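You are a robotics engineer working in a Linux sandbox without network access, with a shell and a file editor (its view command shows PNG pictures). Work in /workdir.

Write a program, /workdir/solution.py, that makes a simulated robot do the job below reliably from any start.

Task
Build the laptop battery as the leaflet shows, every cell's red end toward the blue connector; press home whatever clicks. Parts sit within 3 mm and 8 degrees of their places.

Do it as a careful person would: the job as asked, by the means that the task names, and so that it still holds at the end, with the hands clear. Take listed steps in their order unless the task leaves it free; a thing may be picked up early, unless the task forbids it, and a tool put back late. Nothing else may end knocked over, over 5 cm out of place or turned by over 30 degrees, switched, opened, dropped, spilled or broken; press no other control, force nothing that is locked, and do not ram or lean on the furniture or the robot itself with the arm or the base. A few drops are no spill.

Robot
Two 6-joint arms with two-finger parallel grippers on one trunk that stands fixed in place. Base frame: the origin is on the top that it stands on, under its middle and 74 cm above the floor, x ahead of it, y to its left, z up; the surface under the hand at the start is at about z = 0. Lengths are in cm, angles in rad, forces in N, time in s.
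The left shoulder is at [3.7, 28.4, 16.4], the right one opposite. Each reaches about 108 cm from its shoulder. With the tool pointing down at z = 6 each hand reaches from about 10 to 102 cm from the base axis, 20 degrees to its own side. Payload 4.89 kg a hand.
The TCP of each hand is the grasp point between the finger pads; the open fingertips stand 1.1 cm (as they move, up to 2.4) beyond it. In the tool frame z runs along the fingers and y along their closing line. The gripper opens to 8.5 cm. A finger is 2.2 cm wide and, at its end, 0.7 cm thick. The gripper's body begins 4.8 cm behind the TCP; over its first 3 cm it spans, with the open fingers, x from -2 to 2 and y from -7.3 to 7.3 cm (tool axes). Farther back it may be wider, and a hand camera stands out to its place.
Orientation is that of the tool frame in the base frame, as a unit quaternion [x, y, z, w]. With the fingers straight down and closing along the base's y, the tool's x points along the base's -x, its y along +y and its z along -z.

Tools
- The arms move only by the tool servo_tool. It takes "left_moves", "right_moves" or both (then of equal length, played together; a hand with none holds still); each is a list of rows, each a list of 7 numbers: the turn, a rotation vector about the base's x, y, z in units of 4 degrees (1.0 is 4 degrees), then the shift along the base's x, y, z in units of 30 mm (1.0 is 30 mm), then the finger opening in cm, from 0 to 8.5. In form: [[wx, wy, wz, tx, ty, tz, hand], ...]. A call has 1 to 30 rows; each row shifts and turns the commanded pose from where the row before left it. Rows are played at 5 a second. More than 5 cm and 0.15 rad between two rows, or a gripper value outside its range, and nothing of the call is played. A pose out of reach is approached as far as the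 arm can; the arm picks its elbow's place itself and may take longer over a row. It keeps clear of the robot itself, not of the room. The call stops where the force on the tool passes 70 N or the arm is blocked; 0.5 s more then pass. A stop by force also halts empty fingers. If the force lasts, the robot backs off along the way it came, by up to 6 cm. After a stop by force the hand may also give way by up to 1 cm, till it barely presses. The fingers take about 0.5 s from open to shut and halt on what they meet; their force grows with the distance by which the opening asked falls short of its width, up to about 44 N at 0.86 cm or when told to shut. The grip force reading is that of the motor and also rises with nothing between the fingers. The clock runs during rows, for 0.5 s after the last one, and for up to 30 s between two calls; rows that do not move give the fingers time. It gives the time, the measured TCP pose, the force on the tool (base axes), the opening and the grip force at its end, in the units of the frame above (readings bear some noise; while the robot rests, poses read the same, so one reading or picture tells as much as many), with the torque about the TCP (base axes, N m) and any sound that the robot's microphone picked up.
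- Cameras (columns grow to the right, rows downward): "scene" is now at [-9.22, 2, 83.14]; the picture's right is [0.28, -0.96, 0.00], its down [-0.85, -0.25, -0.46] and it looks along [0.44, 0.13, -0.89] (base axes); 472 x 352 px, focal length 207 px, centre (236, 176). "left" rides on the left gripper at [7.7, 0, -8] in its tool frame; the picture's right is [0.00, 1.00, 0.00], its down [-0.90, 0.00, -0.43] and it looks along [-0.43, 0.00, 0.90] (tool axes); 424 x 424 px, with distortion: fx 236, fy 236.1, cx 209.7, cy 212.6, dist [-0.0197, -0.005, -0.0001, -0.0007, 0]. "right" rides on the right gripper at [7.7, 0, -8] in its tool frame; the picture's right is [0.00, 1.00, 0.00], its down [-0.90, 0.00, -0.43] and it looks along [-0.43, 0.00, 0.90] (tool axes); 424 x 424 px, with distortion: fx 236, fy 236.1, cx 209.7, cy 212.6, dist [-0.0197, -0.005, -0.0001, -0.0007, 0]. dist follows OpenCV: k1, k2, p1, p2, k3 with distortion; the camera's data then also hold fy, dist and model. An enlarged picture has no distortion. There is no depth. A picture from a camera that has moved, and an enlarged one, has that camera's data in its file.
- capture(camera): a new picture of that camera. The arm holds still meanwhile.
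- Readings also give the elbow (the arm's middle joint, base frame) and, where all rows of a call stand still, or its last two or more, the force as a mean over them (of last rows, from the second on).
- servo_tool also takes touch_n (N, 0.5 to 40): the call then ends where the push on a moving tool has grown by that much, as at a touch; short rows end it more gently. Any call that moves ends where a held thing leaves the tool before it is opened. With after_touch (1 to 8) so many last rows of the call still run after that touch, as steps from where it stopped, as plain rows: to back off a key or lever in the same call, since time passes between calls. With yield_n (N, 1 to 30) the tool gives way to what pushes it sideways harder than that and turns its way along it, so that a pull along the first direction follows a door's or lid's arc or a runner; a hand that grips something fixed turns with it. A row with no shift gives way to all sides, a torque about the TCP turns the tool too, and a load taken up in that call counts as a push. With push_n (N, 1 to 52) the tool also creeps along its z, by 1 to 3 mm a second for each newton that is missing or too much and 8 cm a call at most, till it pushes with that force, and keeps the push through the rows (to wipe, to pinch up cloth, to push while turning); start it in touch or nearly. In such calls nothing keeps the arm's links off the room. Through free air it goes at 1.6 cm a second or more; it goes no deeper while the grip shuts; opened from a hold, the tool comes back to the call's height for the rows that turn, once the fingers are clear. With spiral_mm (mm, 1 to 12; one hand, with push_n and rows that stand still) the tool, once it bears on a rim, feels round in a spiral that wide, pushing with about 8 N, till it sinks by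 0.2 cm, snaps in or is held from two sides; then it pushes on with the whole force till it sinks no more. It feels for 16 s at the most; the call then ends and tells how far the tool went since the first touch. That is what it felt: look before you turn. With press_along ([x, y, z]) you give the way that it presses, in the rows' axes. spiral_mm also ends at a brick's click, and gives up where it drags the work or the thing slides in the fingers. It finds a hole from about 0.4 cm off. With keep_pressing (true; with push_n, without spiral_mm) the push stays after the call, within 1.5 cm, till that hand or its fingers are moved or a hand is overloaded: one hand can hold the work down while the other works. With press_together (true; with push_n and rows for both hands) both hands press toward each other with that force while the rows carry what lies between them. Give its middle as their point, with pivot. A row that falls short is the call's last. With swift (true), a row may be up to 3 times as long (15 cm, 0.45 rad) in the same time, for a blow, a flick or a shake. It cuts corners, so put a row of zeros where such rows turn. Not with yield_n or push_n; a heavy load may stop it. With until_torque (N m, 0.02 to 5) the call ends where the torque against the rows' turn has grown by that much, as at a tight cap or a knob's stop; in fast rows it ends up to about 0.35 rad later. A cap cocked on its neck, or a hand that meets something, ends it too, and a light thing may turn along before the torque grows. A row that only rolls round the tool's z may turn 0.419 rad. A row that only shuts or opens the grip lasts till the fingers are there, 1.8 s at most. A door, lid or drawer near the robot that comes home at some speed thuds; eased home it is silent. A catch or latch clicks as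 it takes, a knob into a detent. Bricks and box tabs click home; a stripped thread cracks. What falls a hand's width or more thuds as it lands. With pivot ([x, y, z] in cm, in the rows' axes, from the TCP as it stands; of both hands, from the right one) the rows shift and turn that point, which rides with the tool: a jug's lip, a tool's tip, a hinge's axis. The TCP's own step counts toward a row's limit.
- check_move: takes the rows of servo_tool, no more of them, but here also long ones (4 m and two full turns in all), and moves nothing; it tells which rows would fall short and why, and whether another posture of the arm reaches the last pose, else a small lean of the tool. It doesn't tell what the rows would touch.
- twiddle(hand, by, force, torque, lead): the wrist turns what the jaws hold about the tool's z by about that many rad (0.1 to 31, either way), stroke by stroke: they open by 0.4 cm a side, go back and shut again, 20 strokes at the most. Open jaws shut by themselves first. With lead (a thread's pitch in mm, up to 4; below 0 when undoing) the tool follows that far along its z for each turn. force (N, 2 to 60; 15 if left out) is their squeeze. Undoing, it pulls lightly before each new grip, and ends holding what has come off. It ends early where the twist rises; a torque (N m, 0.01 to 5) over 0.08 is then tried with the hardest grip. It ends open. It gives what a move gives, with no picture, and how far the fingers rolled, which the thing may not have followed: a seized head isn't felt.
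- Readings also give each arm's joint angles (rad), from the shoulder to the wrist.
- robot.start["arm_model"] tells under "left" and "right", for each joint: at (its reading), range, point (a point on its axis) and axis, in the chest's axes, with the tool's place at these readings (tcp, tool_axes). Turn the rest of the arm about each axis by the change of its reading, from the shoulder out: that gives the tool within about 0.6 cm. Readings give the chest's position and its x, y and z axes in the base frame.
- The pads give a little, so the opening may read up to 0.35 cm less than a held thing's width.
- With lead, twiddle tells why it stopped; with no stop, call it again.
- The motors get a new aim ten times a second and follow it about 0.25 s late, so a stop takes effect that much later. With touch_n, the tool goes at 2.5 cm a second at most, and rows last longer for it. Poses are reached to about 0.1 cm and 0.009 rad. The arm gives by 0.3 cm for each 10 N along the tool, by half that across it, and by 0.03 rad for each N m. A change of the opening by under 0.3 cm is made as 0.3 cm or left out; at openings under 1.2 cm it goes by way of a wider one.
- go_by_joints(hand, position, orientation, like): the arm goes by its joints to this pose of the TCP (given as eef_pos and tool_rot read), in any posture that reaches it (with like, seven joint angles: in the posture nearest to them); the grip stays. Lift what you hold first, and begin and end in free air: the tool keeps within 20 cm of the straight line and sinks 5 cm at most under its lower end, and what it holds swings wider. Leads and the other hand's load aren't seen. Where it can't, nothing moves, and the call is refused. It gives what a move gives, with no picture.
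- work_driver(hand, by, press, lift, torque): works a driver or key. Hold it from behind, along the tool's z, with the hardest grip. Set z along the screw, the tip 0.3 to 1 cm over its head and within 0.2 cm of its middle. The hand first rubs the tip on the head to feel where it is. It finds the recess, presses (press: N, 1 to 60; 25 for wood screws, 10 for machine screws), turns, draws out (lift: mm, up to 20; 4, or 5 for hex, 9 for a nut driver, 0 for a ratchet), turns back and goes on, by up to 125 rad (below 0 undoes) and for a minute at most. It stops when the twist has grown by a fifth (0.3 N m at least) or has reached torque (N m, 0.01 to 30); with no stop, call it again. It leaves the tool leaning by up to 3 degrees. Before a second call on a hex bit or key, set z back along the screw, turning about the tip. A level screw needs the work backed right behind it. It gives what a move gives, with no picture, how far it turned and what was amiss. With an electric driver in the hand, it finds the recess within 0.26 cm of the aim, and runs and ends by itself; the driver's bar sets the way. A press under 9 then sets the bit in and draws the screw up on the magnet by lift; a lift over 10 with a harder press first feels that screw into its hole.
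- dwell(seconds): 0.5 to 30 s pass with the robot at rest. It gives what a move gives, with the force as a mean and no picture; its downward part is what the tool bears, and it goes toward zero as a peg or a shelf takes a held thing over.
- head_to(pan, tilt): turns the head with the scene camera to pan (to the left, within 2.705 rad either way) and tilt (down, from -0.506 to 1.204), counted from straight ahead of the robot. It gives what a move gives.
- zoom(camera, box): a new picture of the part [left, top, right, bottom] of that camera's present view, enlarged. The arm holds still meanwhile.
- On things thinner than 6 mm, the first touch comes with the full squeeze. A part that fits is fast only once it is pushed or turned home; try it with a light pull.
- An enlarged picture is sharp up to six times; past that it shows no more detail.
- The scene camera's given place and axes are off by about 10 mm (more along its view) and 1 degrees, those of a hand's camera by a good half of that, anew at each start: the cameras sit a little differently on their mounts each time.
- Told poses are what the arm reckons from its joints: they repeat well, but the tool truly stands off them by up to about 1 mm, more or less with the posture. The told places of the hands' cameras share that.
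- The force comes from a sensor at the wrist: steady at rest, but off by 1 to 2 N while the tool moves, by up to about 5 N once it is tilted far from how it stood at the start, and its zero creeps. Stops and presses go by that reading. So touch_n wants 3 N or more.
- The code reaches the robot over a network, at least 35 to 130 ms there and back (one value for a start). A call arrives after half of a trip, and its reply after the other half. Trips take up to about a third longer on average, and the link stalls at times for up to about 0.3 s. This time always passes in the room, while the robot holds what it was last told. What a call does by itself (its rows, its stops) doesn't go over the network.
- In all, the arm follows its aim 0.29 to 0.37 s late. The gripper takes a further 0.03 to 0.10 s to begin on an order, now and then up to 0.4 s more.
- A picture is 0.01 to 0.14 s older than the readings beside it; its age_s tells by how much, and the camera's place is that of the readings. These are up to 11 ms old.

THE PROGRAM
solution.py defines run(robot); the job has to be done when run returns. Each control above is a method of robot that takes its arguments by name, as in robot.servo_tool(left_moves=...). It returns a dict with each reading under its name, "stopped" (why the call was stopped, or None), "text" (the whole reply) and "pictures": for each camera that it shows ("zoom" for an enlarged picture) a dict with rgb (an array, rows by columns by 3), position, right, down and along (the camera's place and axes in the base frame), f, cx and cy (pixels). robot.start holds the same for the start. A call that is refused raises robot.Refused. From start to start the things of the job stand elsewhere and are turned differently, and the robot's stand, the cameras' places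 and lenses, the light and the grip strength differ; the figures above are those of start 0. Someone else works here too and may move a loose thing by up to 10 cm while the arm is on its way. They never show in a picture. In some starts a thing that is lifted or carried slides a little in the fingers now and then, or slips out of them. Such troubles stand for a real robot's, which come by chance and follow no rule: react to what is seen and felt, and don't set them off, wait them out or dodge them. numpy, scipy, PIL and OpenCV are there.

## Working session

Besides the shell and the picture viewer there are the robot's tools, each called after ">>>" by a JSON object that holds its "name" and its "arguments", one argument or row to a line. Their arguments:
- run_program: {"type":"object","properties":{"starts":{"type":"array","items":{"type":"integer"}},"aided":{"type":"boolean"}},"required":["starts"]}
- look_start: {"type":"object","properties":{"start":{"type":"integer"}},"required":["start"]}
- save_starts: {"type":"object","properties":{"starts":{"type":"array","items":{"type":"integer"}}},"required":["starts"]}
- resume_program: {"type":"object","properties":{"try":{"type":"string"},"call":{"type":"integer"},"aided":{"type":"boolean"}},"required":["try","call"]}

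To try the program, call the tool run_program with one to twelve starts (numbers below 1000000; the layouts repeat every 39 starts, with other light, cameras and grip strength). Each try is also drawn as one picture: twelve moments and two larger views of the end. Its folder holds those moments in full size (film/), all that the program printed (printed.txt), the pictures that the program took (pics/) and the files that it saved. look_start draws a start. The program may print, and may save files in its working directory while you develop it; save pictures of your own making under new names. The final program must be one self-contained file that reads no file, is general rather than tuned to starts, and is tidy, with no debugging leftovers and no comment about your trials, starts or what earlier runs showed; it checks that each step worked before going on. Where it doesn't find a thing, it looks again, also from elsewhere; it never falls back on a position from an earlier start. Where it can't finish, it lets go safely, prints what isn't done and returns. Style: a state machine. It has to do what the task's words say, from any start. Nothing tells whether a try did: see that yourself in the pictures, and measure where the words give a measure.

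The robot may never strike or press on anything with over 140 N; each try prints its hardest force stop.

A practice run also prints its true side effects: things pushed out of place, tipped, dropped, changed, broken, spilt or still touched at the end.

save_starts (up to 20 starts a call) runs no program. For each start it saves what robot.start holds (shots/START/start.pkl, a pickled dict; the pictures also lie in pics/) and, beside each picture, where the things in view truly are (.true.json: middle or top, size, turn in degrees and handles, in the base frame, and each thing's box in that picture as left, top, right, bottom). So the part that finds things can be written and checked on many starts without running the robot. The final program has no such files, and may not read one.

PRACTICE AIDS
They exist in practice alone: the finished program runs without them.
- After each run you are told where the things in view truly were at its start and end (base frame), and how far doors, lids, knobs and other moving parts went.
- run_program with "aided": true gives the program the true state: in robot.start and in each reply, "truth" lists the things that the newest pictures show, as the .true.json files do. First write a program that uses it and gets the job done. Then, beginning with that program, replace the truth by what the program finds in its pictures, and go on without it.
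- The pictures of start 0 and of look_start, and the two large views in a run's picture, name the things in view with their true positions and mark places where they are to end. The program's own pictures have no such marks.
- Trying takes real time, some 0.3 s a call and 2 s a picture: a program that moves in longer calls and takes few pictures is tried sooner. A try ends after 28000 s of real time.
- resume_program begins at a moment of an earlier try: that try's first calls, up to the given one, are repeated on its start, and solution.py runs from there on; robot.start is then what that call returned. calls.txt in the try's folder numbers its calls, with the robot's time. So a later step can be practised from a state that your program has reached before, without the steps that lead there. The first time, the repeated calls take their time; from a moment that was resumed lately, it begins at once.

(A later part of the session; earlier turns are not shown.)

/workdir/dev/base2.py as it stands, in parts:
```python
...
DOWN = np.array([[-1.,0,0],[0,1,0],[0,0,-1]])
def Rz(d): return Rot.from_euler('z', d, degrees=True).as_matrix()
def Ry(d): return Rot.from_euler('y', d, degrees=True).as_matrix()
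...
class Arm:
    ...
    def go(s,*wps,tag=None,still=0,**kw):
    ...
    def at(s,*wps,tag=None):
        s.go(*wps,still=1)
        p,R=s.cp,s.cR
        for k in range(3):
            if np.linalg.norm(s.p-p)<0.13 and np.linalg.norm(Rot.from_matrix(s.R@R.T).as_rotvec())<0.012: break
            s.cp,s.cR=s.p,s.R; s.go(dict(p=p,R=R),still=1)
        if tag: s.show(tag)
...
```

View /tmp/m.png

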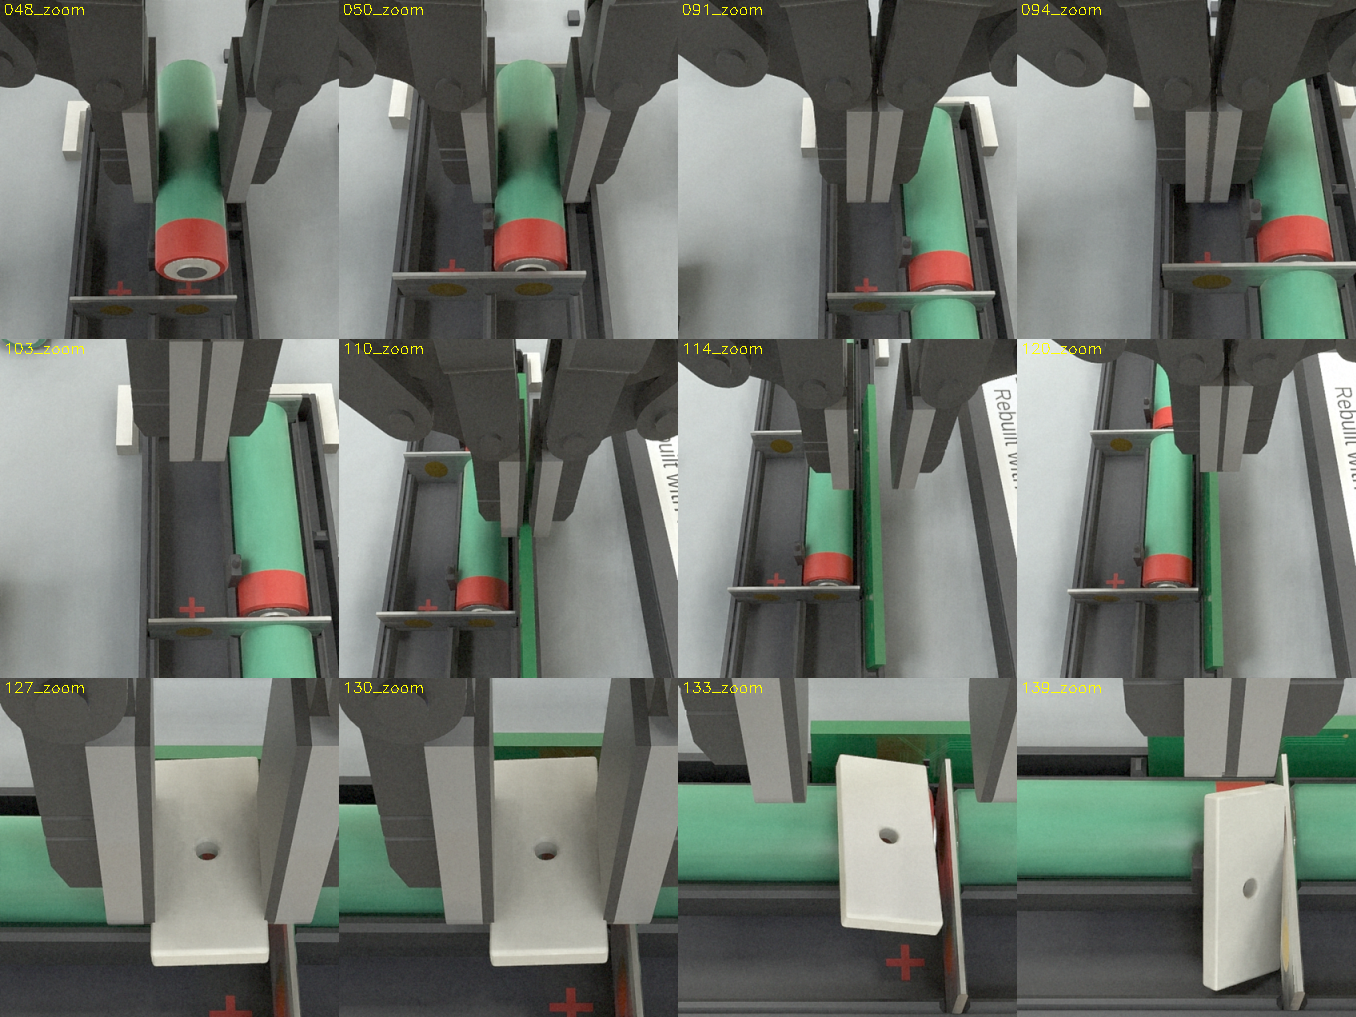

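```bash
cd /workdir/dev && cat > e11.py <<'EOF'
def run(robot):
    l=Arm(robot,'left',(-0.02,-0.01,0.03)); a=Arm(robot,'right',(-0.025,0.095,-0.045))
    def chk(arm,p,yaw,tilt,show=False):
        rows=[]; cp,cR=arm.cp,arm.cR
        for P,R in ((np.array([(p[0]+cp[0])/2,(p[1]+cp[1])/2,20.]),Rz(yaw/2)@DOWN),(np.array([p[0],p[1],10.]),Rz(yaw)@Ry(tilt)@DOWN),(np.array([p[0],p[1],4.]),Rz(yaw)@Ry(tilt)@DOWN)):
            rows.append([float(x) for x in list(np.degrees(Rot.from_matrix(R@cR.T).as_rotvec())/4)+list((P-cp)/3)+[3]]); cp,cR=P,R
        r=robot.check_move(**{arm.h+'_moves':rows})
        if show: print(r)
        return r['text']
    l.at(dict(p=[45,40,35],R=DOWN)); a.at(dict(p=[35,-35,30],R=DOWN))
    chk(l,(30,30),0,0,True); chk(l,(16.9,36.4),0,0,True); chk(a,(22.8,23.7),-100,0,True)
    import collections
    msgs=collections.Counter()
    def ok(t):
        msgs[''.join(c for c in t if not c.isdigit())[:150]]+=1
        return 'o' if 'short' not in t or 'no row' in t.lower() else '-'
    for p in ((16.9,36.4),(17.5,32.4),(17.8,23.9),(24.7,41.1),(22.6,34.4),(26.7,33.7),(22,47)):
        print('L',p,' | '.join(''.join(ok(chk(l,p,y,t)) for y in (-135,-90,-45,0,45,90,135)) for t in (0,30)))
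    l.at(dict(p=[55,55,45],R=DOWN))
    for p in ((16.9,36.4),(17.5,32.4),(17.8,23.9),(24.7,41.1),(22.6,34.4),(22,47)):
        print('R',p,' | '.join(''.join(ok(chk(a,p,y,t)) for y in (-90,-45,0,45,90,135,180)) for t in (0,)))
    for m,n in msgs.most_common(5): print(n,m)
    for t in (0,20,45):
        a.at(dict(p=[37,-18,5],R=Ry(t)@DOWN,g=1.2))
        a.go(dict(p=[37,-18,2.5],step=0.1),touch_n=3,tag='touch%d'%t)
        a.at(dict(p=[37,-18,6]))
EOF
cat base2.py e11.py > ../solution.py
```

```text
(no output)
```

>>> {"name": "run_program", "arguments": {
  "starts": [0],
  "aided": true
}}

```text
start 0: the program ran to its end; ended at 40 s after 156 calls; force stops 0; side effects: none; picture: runs/014_start0/film.png
truly, at the start (base frame, cm): green battery cell middle [22.8, 23.7, 1.9], turned 90.0 degrees; green battery cell middle [42.9, 32.9, 1.9], turned 113.0 degrees; green battery cell middle [28.2, 23.7, 1.9], turned -90.0 degrees; green battery cell middle [22.6, 34.4, 2.1], turned -61.0 degrees; green battery cell middle [33.6, 23.7, 1.9], turned -90.0 degrees; protection board middle [21.8, 5.5, 2.0], turned -90.0 degrees; cell clamp middle [31.5, -12.5, 2.0], turned -82.0 degrees; cell clamp middle [31.5, -17.7, 2.0], turned -100.0 degrees; cell clamp middle [31.5, -22.9, 2.0], turned -86.0 degrees; connector block middle [42.4, -8.7, 1.6], turned 77.0 degrees; thermal fuse middle [42.3, -28.1, 1.4], turned -35.0 degrees; upper battery shell middle [39.5, 5.5, 1.8], turned -90.0 degrees; battery leaflet middle [56.2, 3.6, 13.3], turned -91.0 degrees; lower battery shell middle [29.8, 5.5, 2.2], turned -90.0 degrees; grey job board middle [30.3, 5.5, 1.0], turned -90.0 degrees; orange cloth middle [28.8, -53.1, 1.7], its own corners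 [[26.4, -49.2, 0.1], [21.1, -56.9, 0.3], [31.8, -61.6, 0.1], [39.6, -44.0, 0.1]], 29% lying open
truly, at the end (base frame, cm): contact plate middle [23.3, -12.0, 1.9], turned -90.0 degrees; contact plate middle [23.3, -15.8, 1.9], turned -90.0 degrees; contact plate middle [23.3, -19.6, 1.9], turned -90.0 degrees; contact plate middle [23.3, -23.4, 1.9], turned -90.0 degrees; green battery cell middle [22.8, 23.7, 1.9], turned 90.0 degrees; green battery cell middle [42.9, 32.9, 1.9], turned 113.0 degrees; green battery cell middle [28.2, 23.7, 1.9], turned -90.0 degrees; green battery cell middle [33.6, 23.7, 1.9], turned -90.0 degrees; protection board middle [21.8, 5.5, 2.0], turned -90.0 degrees; cell clamp middle [31.5, -12.5, 2.0], turned -82.0 degrees; cell clamp middle [31.5, -17.7, 2.0], turned -100.0 degrees; cell clamp middle [31.5, -22.9, 2.0], turned -86.0 degrees; connector block middle [42.4, -8.7, 1.6], turned 77.0 degrees; upper battery shell middle [39.5, 5.5, 1.8], turned -90.0 degrees; grey job board middle [30.3, 5.5, 1.0], turned -90.0 degrees; lower battery shell middle [29.8, 5.5, 2.2], turned -90.0 degrees
lt': 0, 'foot_top_z': [1.8, 2.2]}, {'name': 'cell clamp', 'centre': [31.5, -17.7, 2.0], 'size': [1.6, 3.4, 0.4], 'yaw': -100.0, 'tilt': 0, 'foot_top_z': [1.8, 2.2]}, {'name': 'cell clamp', 'centre': [31.5, -22.9, 2.0], 'size': [1.6, 3.4, 0.4], 'yaw': -86.0, 'tilt': 0, 'foot_top_z': [1.8, 2.2]}, {'name': 'connector block', 'centre': [42.4, -8.7, 1.6], 'size': [1.2, 2.4, 2.2], 'yaw': 77.0, 'tilt': 90, 'foot_top_z': [1.0, 2.2]}, {'name': 'thermal fuse', 'centre': [42.3, -28.1, 1.4], 'size': [1.2, 0.7, 1.4], 'yaw': -35.0, 'tilt': 90, 'foot_top_z': [1.0, 1.7]}, {'name': 'upper battery shell', 'centre': [39.5, 5.5, 1.8], 'size': [24.2, 5.6, 1.7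], 'yaw': -90.0, 'tilt': 0, 'foot_top_z': [1.0, 2.7]}, {'name': 'orange cloth', 'centre': [28.8, -53.1, 1.7], 'corners': [[39.6, -44.0, 0.1], [29.5, -41.9, 0.3], [21.1, -56.9, 0.3], [32.8, -64.0, 0.4]], 'top_z': 5.5, 'own_corners': [[26.4, -49.2, 0.1], [21.1, -56.9, 0.3], [31.8, -61.6, 0.1], [39.6, -44.0, 0.1]], 'lies_open': 0.29}], 'pictures': {}}
L (16.9, 36.4) ------- | -------
L (17.5, 32.4) ------- | -oo----
L (17.8, 23.9) ------- | oooo---
L (24.7, 41.1) ------- | --ooo--
L (22.6, 34.4) ------- | -ooo---
L (26.7, 33.7) ------- | -oooo--
L (22, 47) ------- | --ooo--
R (16.9, 36.4) -------
R (17.5, 32.4) -------
R (17.8, 23.9) -------
R (24.7, 41.1) -------
R (22.6, 34.4) -------
R (22, 47) -------
62 left hand would fall short: row ,  (row : the arm would meet the robot's body; short by . cm and . rad; no clear posture reaches the last pose from he
42 right hand would fall short: row ,  (row : the arm would meet the other arm; short by . cm and . rad; no clear posture reaches the last pose from here
19 every row is in reach
15 left hand would fall short: row  (row : the arm would meet the robot's body; short by . cm and . rad; no clear posture reaches the last pose from here
2 left hand would fall short: row ,  (row : the arm would meet the robot's body; short by . cm and . rad; another posture of the arm reaches the last po
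touch0 [ 37.04 -18.01   3.43] dR [ 0.   -0.11  0.  ] F [-1.1  0.4 -0.2] w 1.2 gf 0.0 ['stopped in row 18 (rig.., as far along as the tool got']
touch20 [ 37.   -17.98   3.62] dR [-0.11 -0.08  0.02] F [-1.4 -0.2 -0.2] w 1.2 gf 0.0 ['stopped in row 17 (rig.., as far along as the tool got']
touch45 [ 37.08 -18.07   3.48] dR [-0.21 -0.33  0.09] F [-1.2  0.   0.1] w 1.2 gf 0.1 ['the right wrist leant on something, up to 8 N', 'stops so far: 1', 'stopped in row 19 (rig.., as far along as the tool got']
```

```bash
cd /workdir; head -4 runs/014_start0/printed.txt | cut -c1-900
```

```text
{'stopped': None, 'text': 'every row is in reach', 'every row is in reach': '', 'truth': [{'name': 'green battery cell', 'centre': [22.8, 23.7, 1.9], 'size': [6.5, 1.8, 1.8], 'yaw': 90.0, 'tilt': 0, 'foot_top_z': [1.0, 2.8]}, {'name': 'green battery cell', 'centre': [42.9, 32.9, 1.9], 'size': [6.5, 1.8, 1.8], 'yaw': 113.0, 'tilt': 0, 'foot_top_z': [1.0, 2.8]}, {'name': 'green battery cell', 'centre': [28.2, 23.7, 1.9], 'size': [6.5, 1.8, 1.8], 'yaw': -90.0, 'tilt': 0, 'foot_top_z': [1.0, 2.8]}, {'name': 'green battery cell', 'centre': [22.6, 34.4, 2.1], 'size': [6.5, 1.8, 1.8], 'yaw': -61.0, 'tilt': 2, 'foot_top_z': [1.1, 3.2]}, {'name': 'green battery cell', 'centre': [33.6, 23.7, 1.9], 'size': [6.5, 1.8, 1.8], 'yaw': -90.0, 'tilt': 0, 'foot_top_z': [1.0, 2.8]}, {'name': 'protection board', 'centre': [21.8, 5.5, 2.0], 'size': [12.0, 0.3, 1.9], 'yaw': -90.0, 'tilt': 0, 'foot_top_z': [1.0
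{'stopped': None, 'text': "left hand would fall short: row 2, 3 (row 2: the arm would meet the robot's body; short by 8.0 cm and 0.0 rad; no clear posture reaches the last pose from here)", 'left hand would fall short': "row 2, 3 (row 2: the arm would meet the robot's body; short by 8.0 cm and 0.0 rad; no clear posture reaches the last pose from here)", 'truth': [{'name': 'green battery cell', 'centre': [22.8, 23.7, 1.9], 'size': [6.5, 1.8, 1.8], 'yaw': 90.0, 'tilt': 0, 'foot_top_z': [1.0, 2.8]}, {'name': 'green battery cell', 'centre': [42.9, 32.9, 1.9], 'size': [6.5, 1.8, 1.8], 'yaw': 113.0, 'tilt': 0, 'foot_top_z': [1.0, 2.8]}, {'name': 'green battery cell', 'centre': [28.2, 23.7, 1.9], 'size': [6.5, 1.8, 1.8], 'yaw': -90.0, 'tilt': 0, 'foot_top_z': [1.0, 2.8]}, {'name': 'green battery cell', 'centre': [22.6, 34.4, 2.1], 'size': [6.5, 1.8, 1.8], 'yaw': -61.0, 'tilt': 2, 'foot_top_z': 
{'stopped': None, 'text': 'right hand would fall short: row 2, 3 (row 2: the arm would meet the other arm; short by 2.7 cm and 0.07 rad; no clear posture reaches the last pose from here; it does with the tool turned by [0.052, 0.262, 0.0] rad about the base axes)', 'right hand would fall short': 'row 2, 3 (row 2: the arm would meet the other arm; short by 2.7 cm and 0.07 rad; no clear posture reaches the last pose from here; it does with the tool turned by [0.052, 0.262, 0.0] rad about the base axes)', 'truth': [{'name': 'green battery cell', 'centre': [22.8, 23.7, 1.9], 'size': [6.5, 1.8, 1.8], 'yaw': 90.0, 'tilt': 0, 'foot_top_z': [1.0, 2.8]}, {'name': 'green battery cell', 'centre': [42.9, 32.9, 1.9], 'size': [6.5, 1.8, 1.8], 'yaw': 113.0, 'tilt': 0, 'foot_top_z': [1.0, 2.8]}, {'name': 'green battery cell', 'centre': [28.2, 23.7, 1.9], 'size': [6.5, 1.8, 1.8], 'yaw': -90.0, 'tilt': 0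,
L (16.9, 36.4) ------- | -------
```

```bash
cd /workdir; ls; ls dev runs shots; cat dev/base2.py
```

```text
dev
pics
runs
shots
solution.py
start0
dev:
base.py
base2.py
calib0.py
calib1.py
e1.py
e10.py
e11.py
e2.py
e3.py
e4.py
e5.py
e6.py
e7.py
e8.py
e9.py
meas.py
sheet.py

runs:
002_start1
003_start0
004_start0
005_start0
006_start1
006_start2
006_start3
007_start0
008_start0
009_start0
010_start0
011_start0
012_start0
013_start0
014_start0

shots:
0
1
10
11
12
13
14
15
16
17
18
19
2
3
4
5
6
7
8
9
import numpy as np, cv2, pickle, time
from scipy.spatial.transform import Rotation as Rot
np.set_printoptions(precision=2,suppress=True,linewidth=200)
DOWN = np.array([[-1.,0,0],[0,1,0],[0,0,-1]])
def Rz(d): return Rot.from_euler('z', d, degrees=True).as_matrix()
def Ry(d): return Rot.from_euler('y', d, degrees=True).as_matrix()
def Rx(d): return Rot.from_euler('x', d, degrees=True).as_matrix()
CAM_T = np.array([7.7,0,-8.])
CAM_R = np.array([[0,1,0],[-0.9024,0,-0.431],[-0.431,0,0.9024]]).T
LOG=[]
class Arm:
    def __init__(s, robot, h, e=(0,0,0)):
        s.r=robot; s.h=h; s.e=np.array(e); s.read(robot.start); s.cp,s.cR=s.p,s.R; s.g=min(8.5,s.w); s.truth=[]
    def read(s,r):
        h=s.h; s.p=np.array(r[h+'_eef_pos'])+s.e; s.R=Rot.from_quat(r[h+'_tool_rot']).as_matrix(); s.w=r[h+'_gripper_width']; s.F=np.array(r[h+'_wrist_force']); s.last=r
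    def extra(s):
        return [l for l in s.last['text'].split('\n') if not l.startswith(('t:','left','right','chest','head'))]
    def show(s,tag):
        print(tag,s.p,'dR',np.degrees(Rot.from_matrix(s.R@s.cR.T).as_rotvec()),'F',s.F,'w',s.w,'gf',s.last[s.h+'_grip_force'],[x[:22]+'..'+x[-30:] if x.startswith('stopped in') and 'as much as was asked' in x else x for x in s.extra()],flush=True)
    def go(s,*wps,tag=None,still=0,**kw):
        rows=[]
        for wp in wps:
            p=np.array(wp.get('p',s.cp),float); R=wp.get('R',s.cR); g0=s.g; s.g=wp.get('g',s.g)
            d=p-s.cp; w=Rot.from_matrix(R@s.cR.T).as_rotvec()
            n=max(wp.get('n',1),int(np.ceil(max(np.linalg.norm(d)/wp.get('step',4),np.linalg.norm(w)/.13))))
            rows+=[[float(x) for x in list(np.degrees(w)/4/n)+list(d/3/n)+[s.g]]]*n
            s.cp,s.cR=p,R
        rows+=[[0,0,0,0,0,0,s.g]]*still
        for i in range(0,len(rows),30):
            r=s.r.servo_tool(**{s.h+'_moves':rows[i:i+30]},**kw); s.read(r)
            if r['stopped']: break
        if tag: s.show(tag)
        if r['stopped'] or 'push_n' in kw: s.cp=s.p
        return r
    def at(s,*wps,tag=None):
        s.go(*wps,still=1)
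        p,R=s.cp,s.cR
        for k in range(3):
            if np.linalg.norm(s.p-p)<0.13 and np.linalg.norm(Rot.from_matrix(s.R@R.T).as_rotvec())<0.012: break
            s.cp,s.cR=s.p,s.R; s.go(dict(p=p,R=R),still=1)
        if tag: s.show(tag)
    def zoom_at(s,pt,size,name=''):
        c=(s.R@CAM_R).T@(np.array(pt)-(s.p+s.R@CAM_T)); u=np.array([209.7+236*c[0]/c[2],212.6+236*c[1]/c[2]])
        half=236*size/2/c[2]; u=np.clip(u,half,424-half)
        r=s.r.zoom(camera=s.h,box=[float(x) for x in (u[0]-half,u[1]-half,u[0]+half,u[1]+half)])
        LOG.append((name,s.h,r['pictures']['zoom'],(s.p,s.R,s.w))); s.truth=r.get('truth',[]); return r['pictures']['zoom']
    def tell(s,*names):
        for t in s.truth:
            if any(n in t['name'] for n in names) and np.linalg.norm(np.array(t['centre'])[:2]-s.p[:2])<9: print('   T',t['name'],t['centre'],t.get('yaw'),t.get('tilt'),t.get('foot_top_z'))
def save(): pickle.dump(LOG,open('log.pkl','wb'))
O=np.array([29.8,5.5,1.03])
def W(u,v,h): return O+[v,-u,h]
UP=np.array([0,0,1.])
```

View /workdir/start0/pics/000_scene.png

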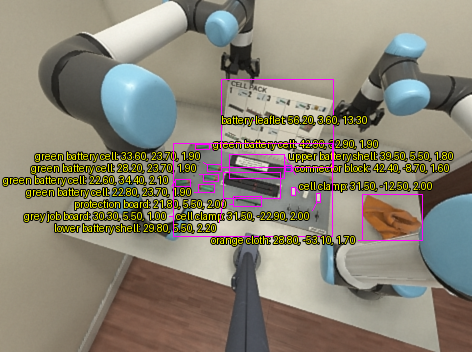

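```bash
cd /workdir; ls shots/1 shots/1/pics; python3 - <<'E'
import json,glob,pickle,numpy as np
for s in range(20):
    T={}
    for f in sorted(glob.glob(f'shots/{s}/pics/*.true.json')):
        d=json.load(open(f))
        L=d if isinstance(d,list) else d.get('things',d)
        for t in L:
            T[(t['name'],tuple(t['centre']))]=t
    b=[t for t in T.values() if 'job board' in t['name']]
    bc=np.array(b[0]['centre']) if b else np.zeros(3)
    out=[]
    for t in T.values():
        n=t['name']
        if any(k in n for k in('cell','fuse','connector','upper')) and 'clamp' not in n:
            out.append('%s(%.1f,%.1f,%.1f y%s%s)'%(n.split()[-1][:4] if 'connector' not in n else 'CONN',*t['centre'],t.get('yaw'),(' t%s'%t['tilt']) if t.get('tilt') else ''))
    print(s,bc[:2],' '.join(sorted(out)))
st=pickle.load(open('shots/0/start.pkl','rb'))
print(st.keys())
print(json.dumps(st['arm_model']))
E
```

```text
shots/1:
pics
start.pkl

shots/1/pics:
000_left.json
000_left.png
000_left.true.json
000_right.json
000_right.png
000_right.true.json
000_scene.json
000_scene.png
000_scene.true.json
0 [30.3  5.5] CONN(42.4,-8.7,1.6 y77.0 t90) cell(22.6,34.4,2.1 y-61.0 t2) cell(22.8,23.7,1.9 y90.0) cell(28.2,23.7,1.9 y-90.0) cell(33.6,23.7,1.9 y-90.0) cell(42.9,32.9,1.9 y113.0) fuse(42.3,-28.1,1.4 y-35.0 t90) shel(39.5,5.5,1.8 y-90.0)
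1 [30.3  5.5] CONN(41.1,-14.4,1.6 y118.0 t90) cell(33.6,23.7,1.9 y-90.0) cell(38.2,31.1,1.9 y115.0) fuse(40.3,-25.5,1.4 y-69.0 t90) shel(39.5,5.5,1.8 y-90.0)
2 [30.3  5.5] CONN(41.7,-13.7,1.6 y141.0 t90) cell(40.7,31.7,1.9 y-36.0) cell(47.0,7.2,0.9 y92.0 t158) fuse(45.0,-27.5,0.7 y96.0 t180) shel(38.2,1.3,1.8 y-90.0)
3 [35.3 10.5] CONN(46.5,-7.6,1.6 y40.0 t90) cell(24.7,41.1,1.9 y22.0) cell(33.2,28.7,1.9 y-90.0) cell(43.0,27.4,1.9 y19.0) cell(44.1,40.9,1.9 y-14.0) cell(45.7,35.4,1.9 y155.0) fuse(46.7,-23.4,1.4 y153.0 t90) shel(44.5,10.5,1.8 y-90.0)
4 [35.3 10.5] CONN(50.5,-4.6,1.1 y-10.0 t180) cell(42.2,27.0,1.9 y-14.0) cell(46.2,31.8,1.9 y160.0) cell(47.5,42.0,1.9 y-177.0) fuse(55.5,-13.9,0.4 y-20.0 t90) shel(44.5,10.5,1.8 y-90.0)
5 [35.3 10.5] CONN(47.1,-9.2,1.6 y118.0 t90) cell(32.5,42.9,1.9 y-159.0) cell(33.2,28.7,1.9 y-90.0) cell(40.6,32.2,1.9 y122.0) cell(45.5,42.9,1.9 y-26.0) fuse(47.5,-20.2,1.4 y-1.0 t90) shel(44.5,10.5,1.8 y-90.0)
6 [35.3 10.5] CONN(41.5,-8.4,1.6 y103.0 t90) cell(44.2,29.4,1.9 y-124.0) cell(44.8,40.9,1.9 y38.0) fuse(47.8,-21.7,1.4 y-129.0 t90) shel(44.5,10.5,1.8 y-90.0)
7 [0. 0.] CONN(41.1,-14.5,1.6 y85.0 t90) cell(22.4,26.3,1.9 y-139.0) cell(25.5,36.2,1.9 y92.0) cell(33.2,23.7,1.9 y-90.0) cell(38.6,23.7,1.9 y-90.0) cell(42.2,38.6,1.9 y-25.0) cell(47.8,29.7,1.9 y81.0) shel(44.5,5.5,1.8 y-90.0)
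8 [35.3 10.5] CONN(47.4,-10.1,1.6 y37.0 t90) cell(44.0,30.2,1.9 y128.0) cell(47.5,37.8,1.9 y-55.0) fuse(48.0,-21.8,1.4 y-49.0 t90) shel(44.5,10.5,1.8 y-90.0)
9 [0. 0.] CONN(42.3,-11.4,1.6 y82.0 t90) cell(38.5,22.2,1.9 y-38.0) fuse(51.2,-22.5,0.4 y-150.0 t90) shel(39.5,5.5,1.8 y-90.0)
10 [30.3 10.5] CONN(36.0,-8.3,1.6 y85.0 t90) cell(37.1,28.3,1.9 y57.0) cell(42.6,42.6,1.9 y-122.0) fuse(45.3,-17.5,0.4 y-139.0 t90) shel(39.5,10.5,1.8 y-90.0)
11 [30.3 10.5] cell(28.1,27.4,1.9 y95.0 t14) cell(33.6,40.9,1.9 y-82.0 t39) cell(40.4,28.4,1.9 y-164.0) cell(42.7,38.3,1.9 y94.0) shel(39.5,10.5,1.8 y-90.0)
12 [35.3 10.5] CONN(48.2,-7.0,1.6 y-33.0 t90) cell(38.5,31.5,2.0 y109.0 t40) cell(44.2,28.5,1.9 y96.0) cell(47.4,42.3,1.9 y-33.0) fuse(41.6,-26.7,0.4 y-171.0 t90) shel(46.0,10.7,1.8 y93.0)
13 [30.3 10.5] CONN(41.3,-4.9,1.6 y98.0 t90) cell(17.7,28.7,1.9 y-30.0) cell(28.4,41.0,2.1 y144.0 t4) cell(31.6,32.1,1.9 y78.0) cell(37.1,30.7,1.9 y126.0) cell(40.4,40.0,1.9 y168.0) fuse(41.1,-20.0,1.4 y-3.0 t90) shel(39.5,10.5,1.8 y-90.0)
14 [35.3 20.5] CONN(44.4,2.6,1.6 y37.0 t90) cell(33.3,52.2,1.9 y14.0) cell(38.6,38.7,1.9 y-90.0) cell(42.5,63.9,0.9 y-178.0 t168) cell(46.4,42.8,1.9 y108.0) fuse(48.2,-6.7,1.4 y103.0 t90) shel(44.5,20.5,1.8 y-90.0)
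15 [35.3 15.5] CONN(41.5,-6.4,1.6 y38.0 t90) cell(33.5,33.3,1.9 y-147.0 t114) cell(41.1,46.4,2.1 y-162.0 t4) cell(46.4,31.1,1.9 y4.0) cell(48.4,45.2,1.9 y-80.0) fuse(53.4,-11.0,0.4 y-35.0 t90) shel(44.5,15.5,1.8 y-90.0)
16 [35.3 10.5] CONN(45.7,-6.4,1.6 y107.0 t90) cell(42.9,31.7,1.9 y-13.0) cell(51.9,28.5,0.9 y-91.0 t174) fuse(45.8,-20.8,1.4 y-131.0 t90) shel(44.5,10.5,1.8 y-90.0)
17 [30.3  5.5] CONN(44.8,7.1,1.1 y1.0 t122) cell(18.9,31.7,1.9 y-90.0) cell(24.6,35.6,1.9 y71.0 t45) cell(30.0,26.3,2.2 y-168.0 t2) cell(34.4,40.2,1.7 y-114.0 t19) cell(40.7,26.4,1.9 y132.0) cell(42.9,32.1,1.9 y-1.0) fuse(49.7,-23.5,0.4 y98.0 t90) shel(39.5,5.5,1.8 y-90.0)
18 [35.3 10.5] CONN(43.2,-7.4,1.6 y107.0 t90) cell(33.2,28.7,1.9 y-90.0) cell(38.6,28.7,1.9 y-90.0) cell(41.8,44.8,1.9 y-100.0 t19) cell(43.7,34.3,1.9 y-127.0) fuse(47.3,-24.6,0.4 y56.0 t90) shel(44.5,10.5,1.8 y-90.0)
19 [30.3  5.5] CONN(35.6,-12.1,1.6 y96.0 t90) cell(20.9,30.8,1.9 y92.0) cell(26.4,39.2,1.9 y-5.0) cell(28.2,23.7,1.9 y-90.0) cell(33.2,37.7,1.9 y-77.0 t22) cell(37.6,23.7,1.9 y167.0) cell(48.6,28.4,0.9 y-138.0 t60) fuse(40.4,-24.3,1.4 y-3.0 t90) shel(39.5,5.5,1.8 y-90.0)
dict_keys(['stopped', 'text', 't', 'left_eef_pos', 'left_tool_rot', 'left_wrist_force', 'left_torque', 'left_gripper_width', 'left_grip_force', 'left_joint angles', 'left_elbow', 'right_eef_pos', 'right_tool_rot', 'right_wrist_force', 'right_torque', 'right_gripper_width', 'right_grip_force', 'right_joint angles', 'right_elbow', 'chest position', 'chest axes', 'head pan, tilt', 'pictures', 'arm_model'])
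{"left": {"at": [0.16563, 0.19548, 0.00017, 1.51687, 1.71391, 1.57202, 0.16266], "range": [[-2.96706, 2.96706], [-1.65806, 1.95477], [0.0, 0.0], [0.03491, 2.86234], [-1.15192, 4.76475], [-2.96706, 2.96706], [-3.05433, 3.05433]], "point": [[6.0, 42.0, 0.0], [3.72, 28.39, 0.0], [3.72, 28.39, 0.0], [14.02, 39.95, 41.69], [52.3, 33.55, 36.16], [50.21, 21.02, 36.16], [60.09, 19.38, 26.18]], "axis": [[0.0, 0.0, -1.0], [0.1649, 0.9863, 0.0], [0.0, 0.0, 0.0], [0.1649, 0.9863, 0.0], [-0.1649, -0.9863, 0.0], [0.9863, -0.1649, 0.0015], [-0.0017, -0.001, 1.0]], "slides": [false, false, false, false, false, false, false], "tcp": [60.11, 19.4, 11.98], "tool_axes": [[-1.0, 0.003, -0.0017], [0.003, 1.0, 0.001], [0.0017, 0.001, -1.0]]}, "right": {"at": [0.1014, -0.04276, 0.0, 1.85179, 1.81148, 1.57132, 0.10123], "range": [[-2.96706, 2.96706], [-1.65806, 1.95477], [0.0, 0.0], [0.03491, 2.86234], [-1.15192, 4.76475], [-2.96706, 2.96706], [-3.05433, 3.05433]], "point": [[6.0, -42.0, 0.0], [4.6, -28.27, 0.0], [4.6, -28.27, 0.0], [4.12, -41.49, 42.46], [42.02, -37.63, 33.22], [40.73, -25.0, 33.22], [50.71, -23.99, 23.24]], "axis": [[0.0, 0.0, 1.0], [-0.1012, 0.9949, 0.0], [0.0, 0.0, 0.0], [-0.1012, 0.9949, 0.0], [0.1012, -0.9949, 0.0], [-0.9949, -0.1012, -0.0025], [0.0025, -0.0003, -1.0]], "slides": [false, false, false, false, false, false, false], "tcp": [50.74, -23.99, 9.04], "tool_axes": [[-1.0, -0.0001, -0.0025], [-0.0001, 1.0, -0.0003], [0.0025, -0.0003, -1.0]]}}
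```

```bash
cd /workdir; cat dev/e11.py | head -60; tail -30 runs/014_start0/printed.txt | cut -c1-330
```

```text
def run(robot):
    l=Arm(robot,'left',(-0.02,-0.01,0.03)); a=Arm(robot,'right',(-0.025,0.095,-0.045))
    def chk(arm,p,yaw,tilt,show=False):
        rows=[]; cp,cR=arm.cp,arm.cR
        for P,R in ((np.array([(p[0]+cp[0])/2,(p[1]+cp[1])/2,20.]),Rz(yaw/2)@DOWN),(np.array([p[0],p[1],10.]),Rz(yaw)@Ry(tilt)@DOWN),(np.array([p[0],p[1],4.]),Rz(yaw)@Ry(tilt)@DOWN)):
            rows.append([float(x) for x in list(np.degrees(Rot.from_matrix(R@cR.T).as_rotvec())/4)+list((P-cp)/3)+[3]]); cp,cR=P,R
        r=robot.check_move(**{arm.h+'_moves':rows})
        if show: print(r)
        return r['text']
    l.at(dict(p=[45,40,35],R=DOWN)); a.at(dict(p=[35,-35,30],R=DOWN))
    chk(l,(30,30),0,0,True); chk(l,(16.9,36.4),0,0,True); chk(a,(22.8,23.7),-100,0,True)
    import collections
    msgs=collections.Counter()
    def ok(t):
        msgs[''.join(c for c in t if not c.isdigit())[:150]]+=1
        return 'o' if 'short' not in t or 'no row' in t.lower() else '-'
    for p in ((16.9,36.4),(17.5,32.4),(17.8,23.9),(24.7,41.1),(22.6,34.4),(26.7,33.7),(22,47)):
        print('L',p,' | '.join(''.join(ok(chk(l,p,y,t)) for y in (-135,-90,-45,0,45,90,135)) for t in (0,30)))
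    l.at(dict(p=[55,55,45],R=DOWN))
    for p in ((16.9,36.4),(17.5,32.4),(17.8,23.9),(24.7,41.1),(22.6,34.4),(22,47)):
        print('R',p,' | '.join(''.join(ok(chk(a,p,y,t)) for y in (-90,-45,0,45,90,135,180)) for t in (0,)))
    for m,n in msgs.most_common(5): print(n,m)
    for t in (0,20,45):
        a.at(dict(p=[37,-18,5],R=Ry(t)@DOWN,g=1.2))
        a.go(dict(p=[37,-18,2.5],step=0.1),touch_n=3,tag='touch%d'%t)
        a.at(dict(p=[37,-18,6]))
{'stopped': None, 'text': 'every row is in reach', 'every row is in reach': '', 'truth': [{'name': 'green battery cell', 'centre': [22.8, 23.7, 1.9], 'size': [6.5, 1.8, 1.8], 'yaw': 90.0, 'tilt': 0, 'foot_top_z': [1.0, 2.8]}, {'name': 'green battery cell', 'centre': [42.9, 32.9, 1.9], 'size': [6.5, 1.8, 1.8], 'yaw': 113.0, 'tilt
{'stopped': None, 'text': "left hand would fall short: row 2, 3 (row 2: the arm would meet the robot's body; short by 8.0 cm and 0.0 rad; no clear posture reaches the last pose from here)", 'left hand would fall short': "row 2, 3 (row 2: the arm would meet the robot's body; short by 8.0 cm and 0.0 rad; no clear posture reaches t
{'stopped': None, 'text': 'right hand would fall short: row 2, 3 (row 2: the arm would meet the other arm; short by 2.7 cm and 0.07 rad; no clear posture reaches the last pose from here; it does with the tool turned by [0.052, 0.262, 0.0] rad about the base axes)', 'right hand would fall short': 'row 2, 3 (row 2: the arm would m
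L (16.9, 36.4) ------- | -------
L (17.5, 32.4) ------- | -oo----
L (17.8, 23.9) ------- | oooo---
L (24.7, 41.1) ------- | --ooo--
L (22.6, 34.4) ------- | -ooo---
L (26.7, 33.7) ------- | -oooo--
L (22, 47) ------- | --ooo--
R (16.9, 36.4) -------
R (17.5, 32.4) -------
R (17.8, 23.9) -------
R (24.7, 41.1) -------
R (22.6, 34.4) -------
R (22, 47) -------
62 left hand would fall short: row ,  (row : the arm would meet the robot's body; short by . cm and . rad; no clear posture reaches the last pose from he
42 right hand would fall short: row ,  (row : the arm would meet the other arm; short by . cm and . rad; no clear posture reaches the last pose from here
19 every row is in reach
15 left hand would fall short: row  (row : the arm would meet the robot's body; short by . cm and . rad; no clear posture reaches the last pose from here
2 left hand would fall short: row ,  (row : the arm would meet the robot's body; short by . cm and . rad; another posture of the arm reaches the last po
touch0 [ 37.04 -18.01   3.43] dR [ 0.   -0.11  0.  ] F [-1.1  0.4 -0.2] w 1.2 gf 0.0 ['stopped in row 18 (rig.., as far along as the tool got']
touch20 [ 37.   -17.98   3.62] dR [-0.11 -0.08  0.02] F [-1.4 -0.2 -0.2] w 1.2 gf 0.0 ['stopped in row 17 (rig.., as far along as the tool got']
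touch45 [ 37.08 -18.07   3.48] dR [-0.21 -0.33  0.09] F [-1.2  0.   0.1] w 1.2 gf 0.1 ['the right wrist leant on something, up to 8 N', 'stops so far: 1', 'stopped in row 19 (rig.., as far along as the tool got']
```

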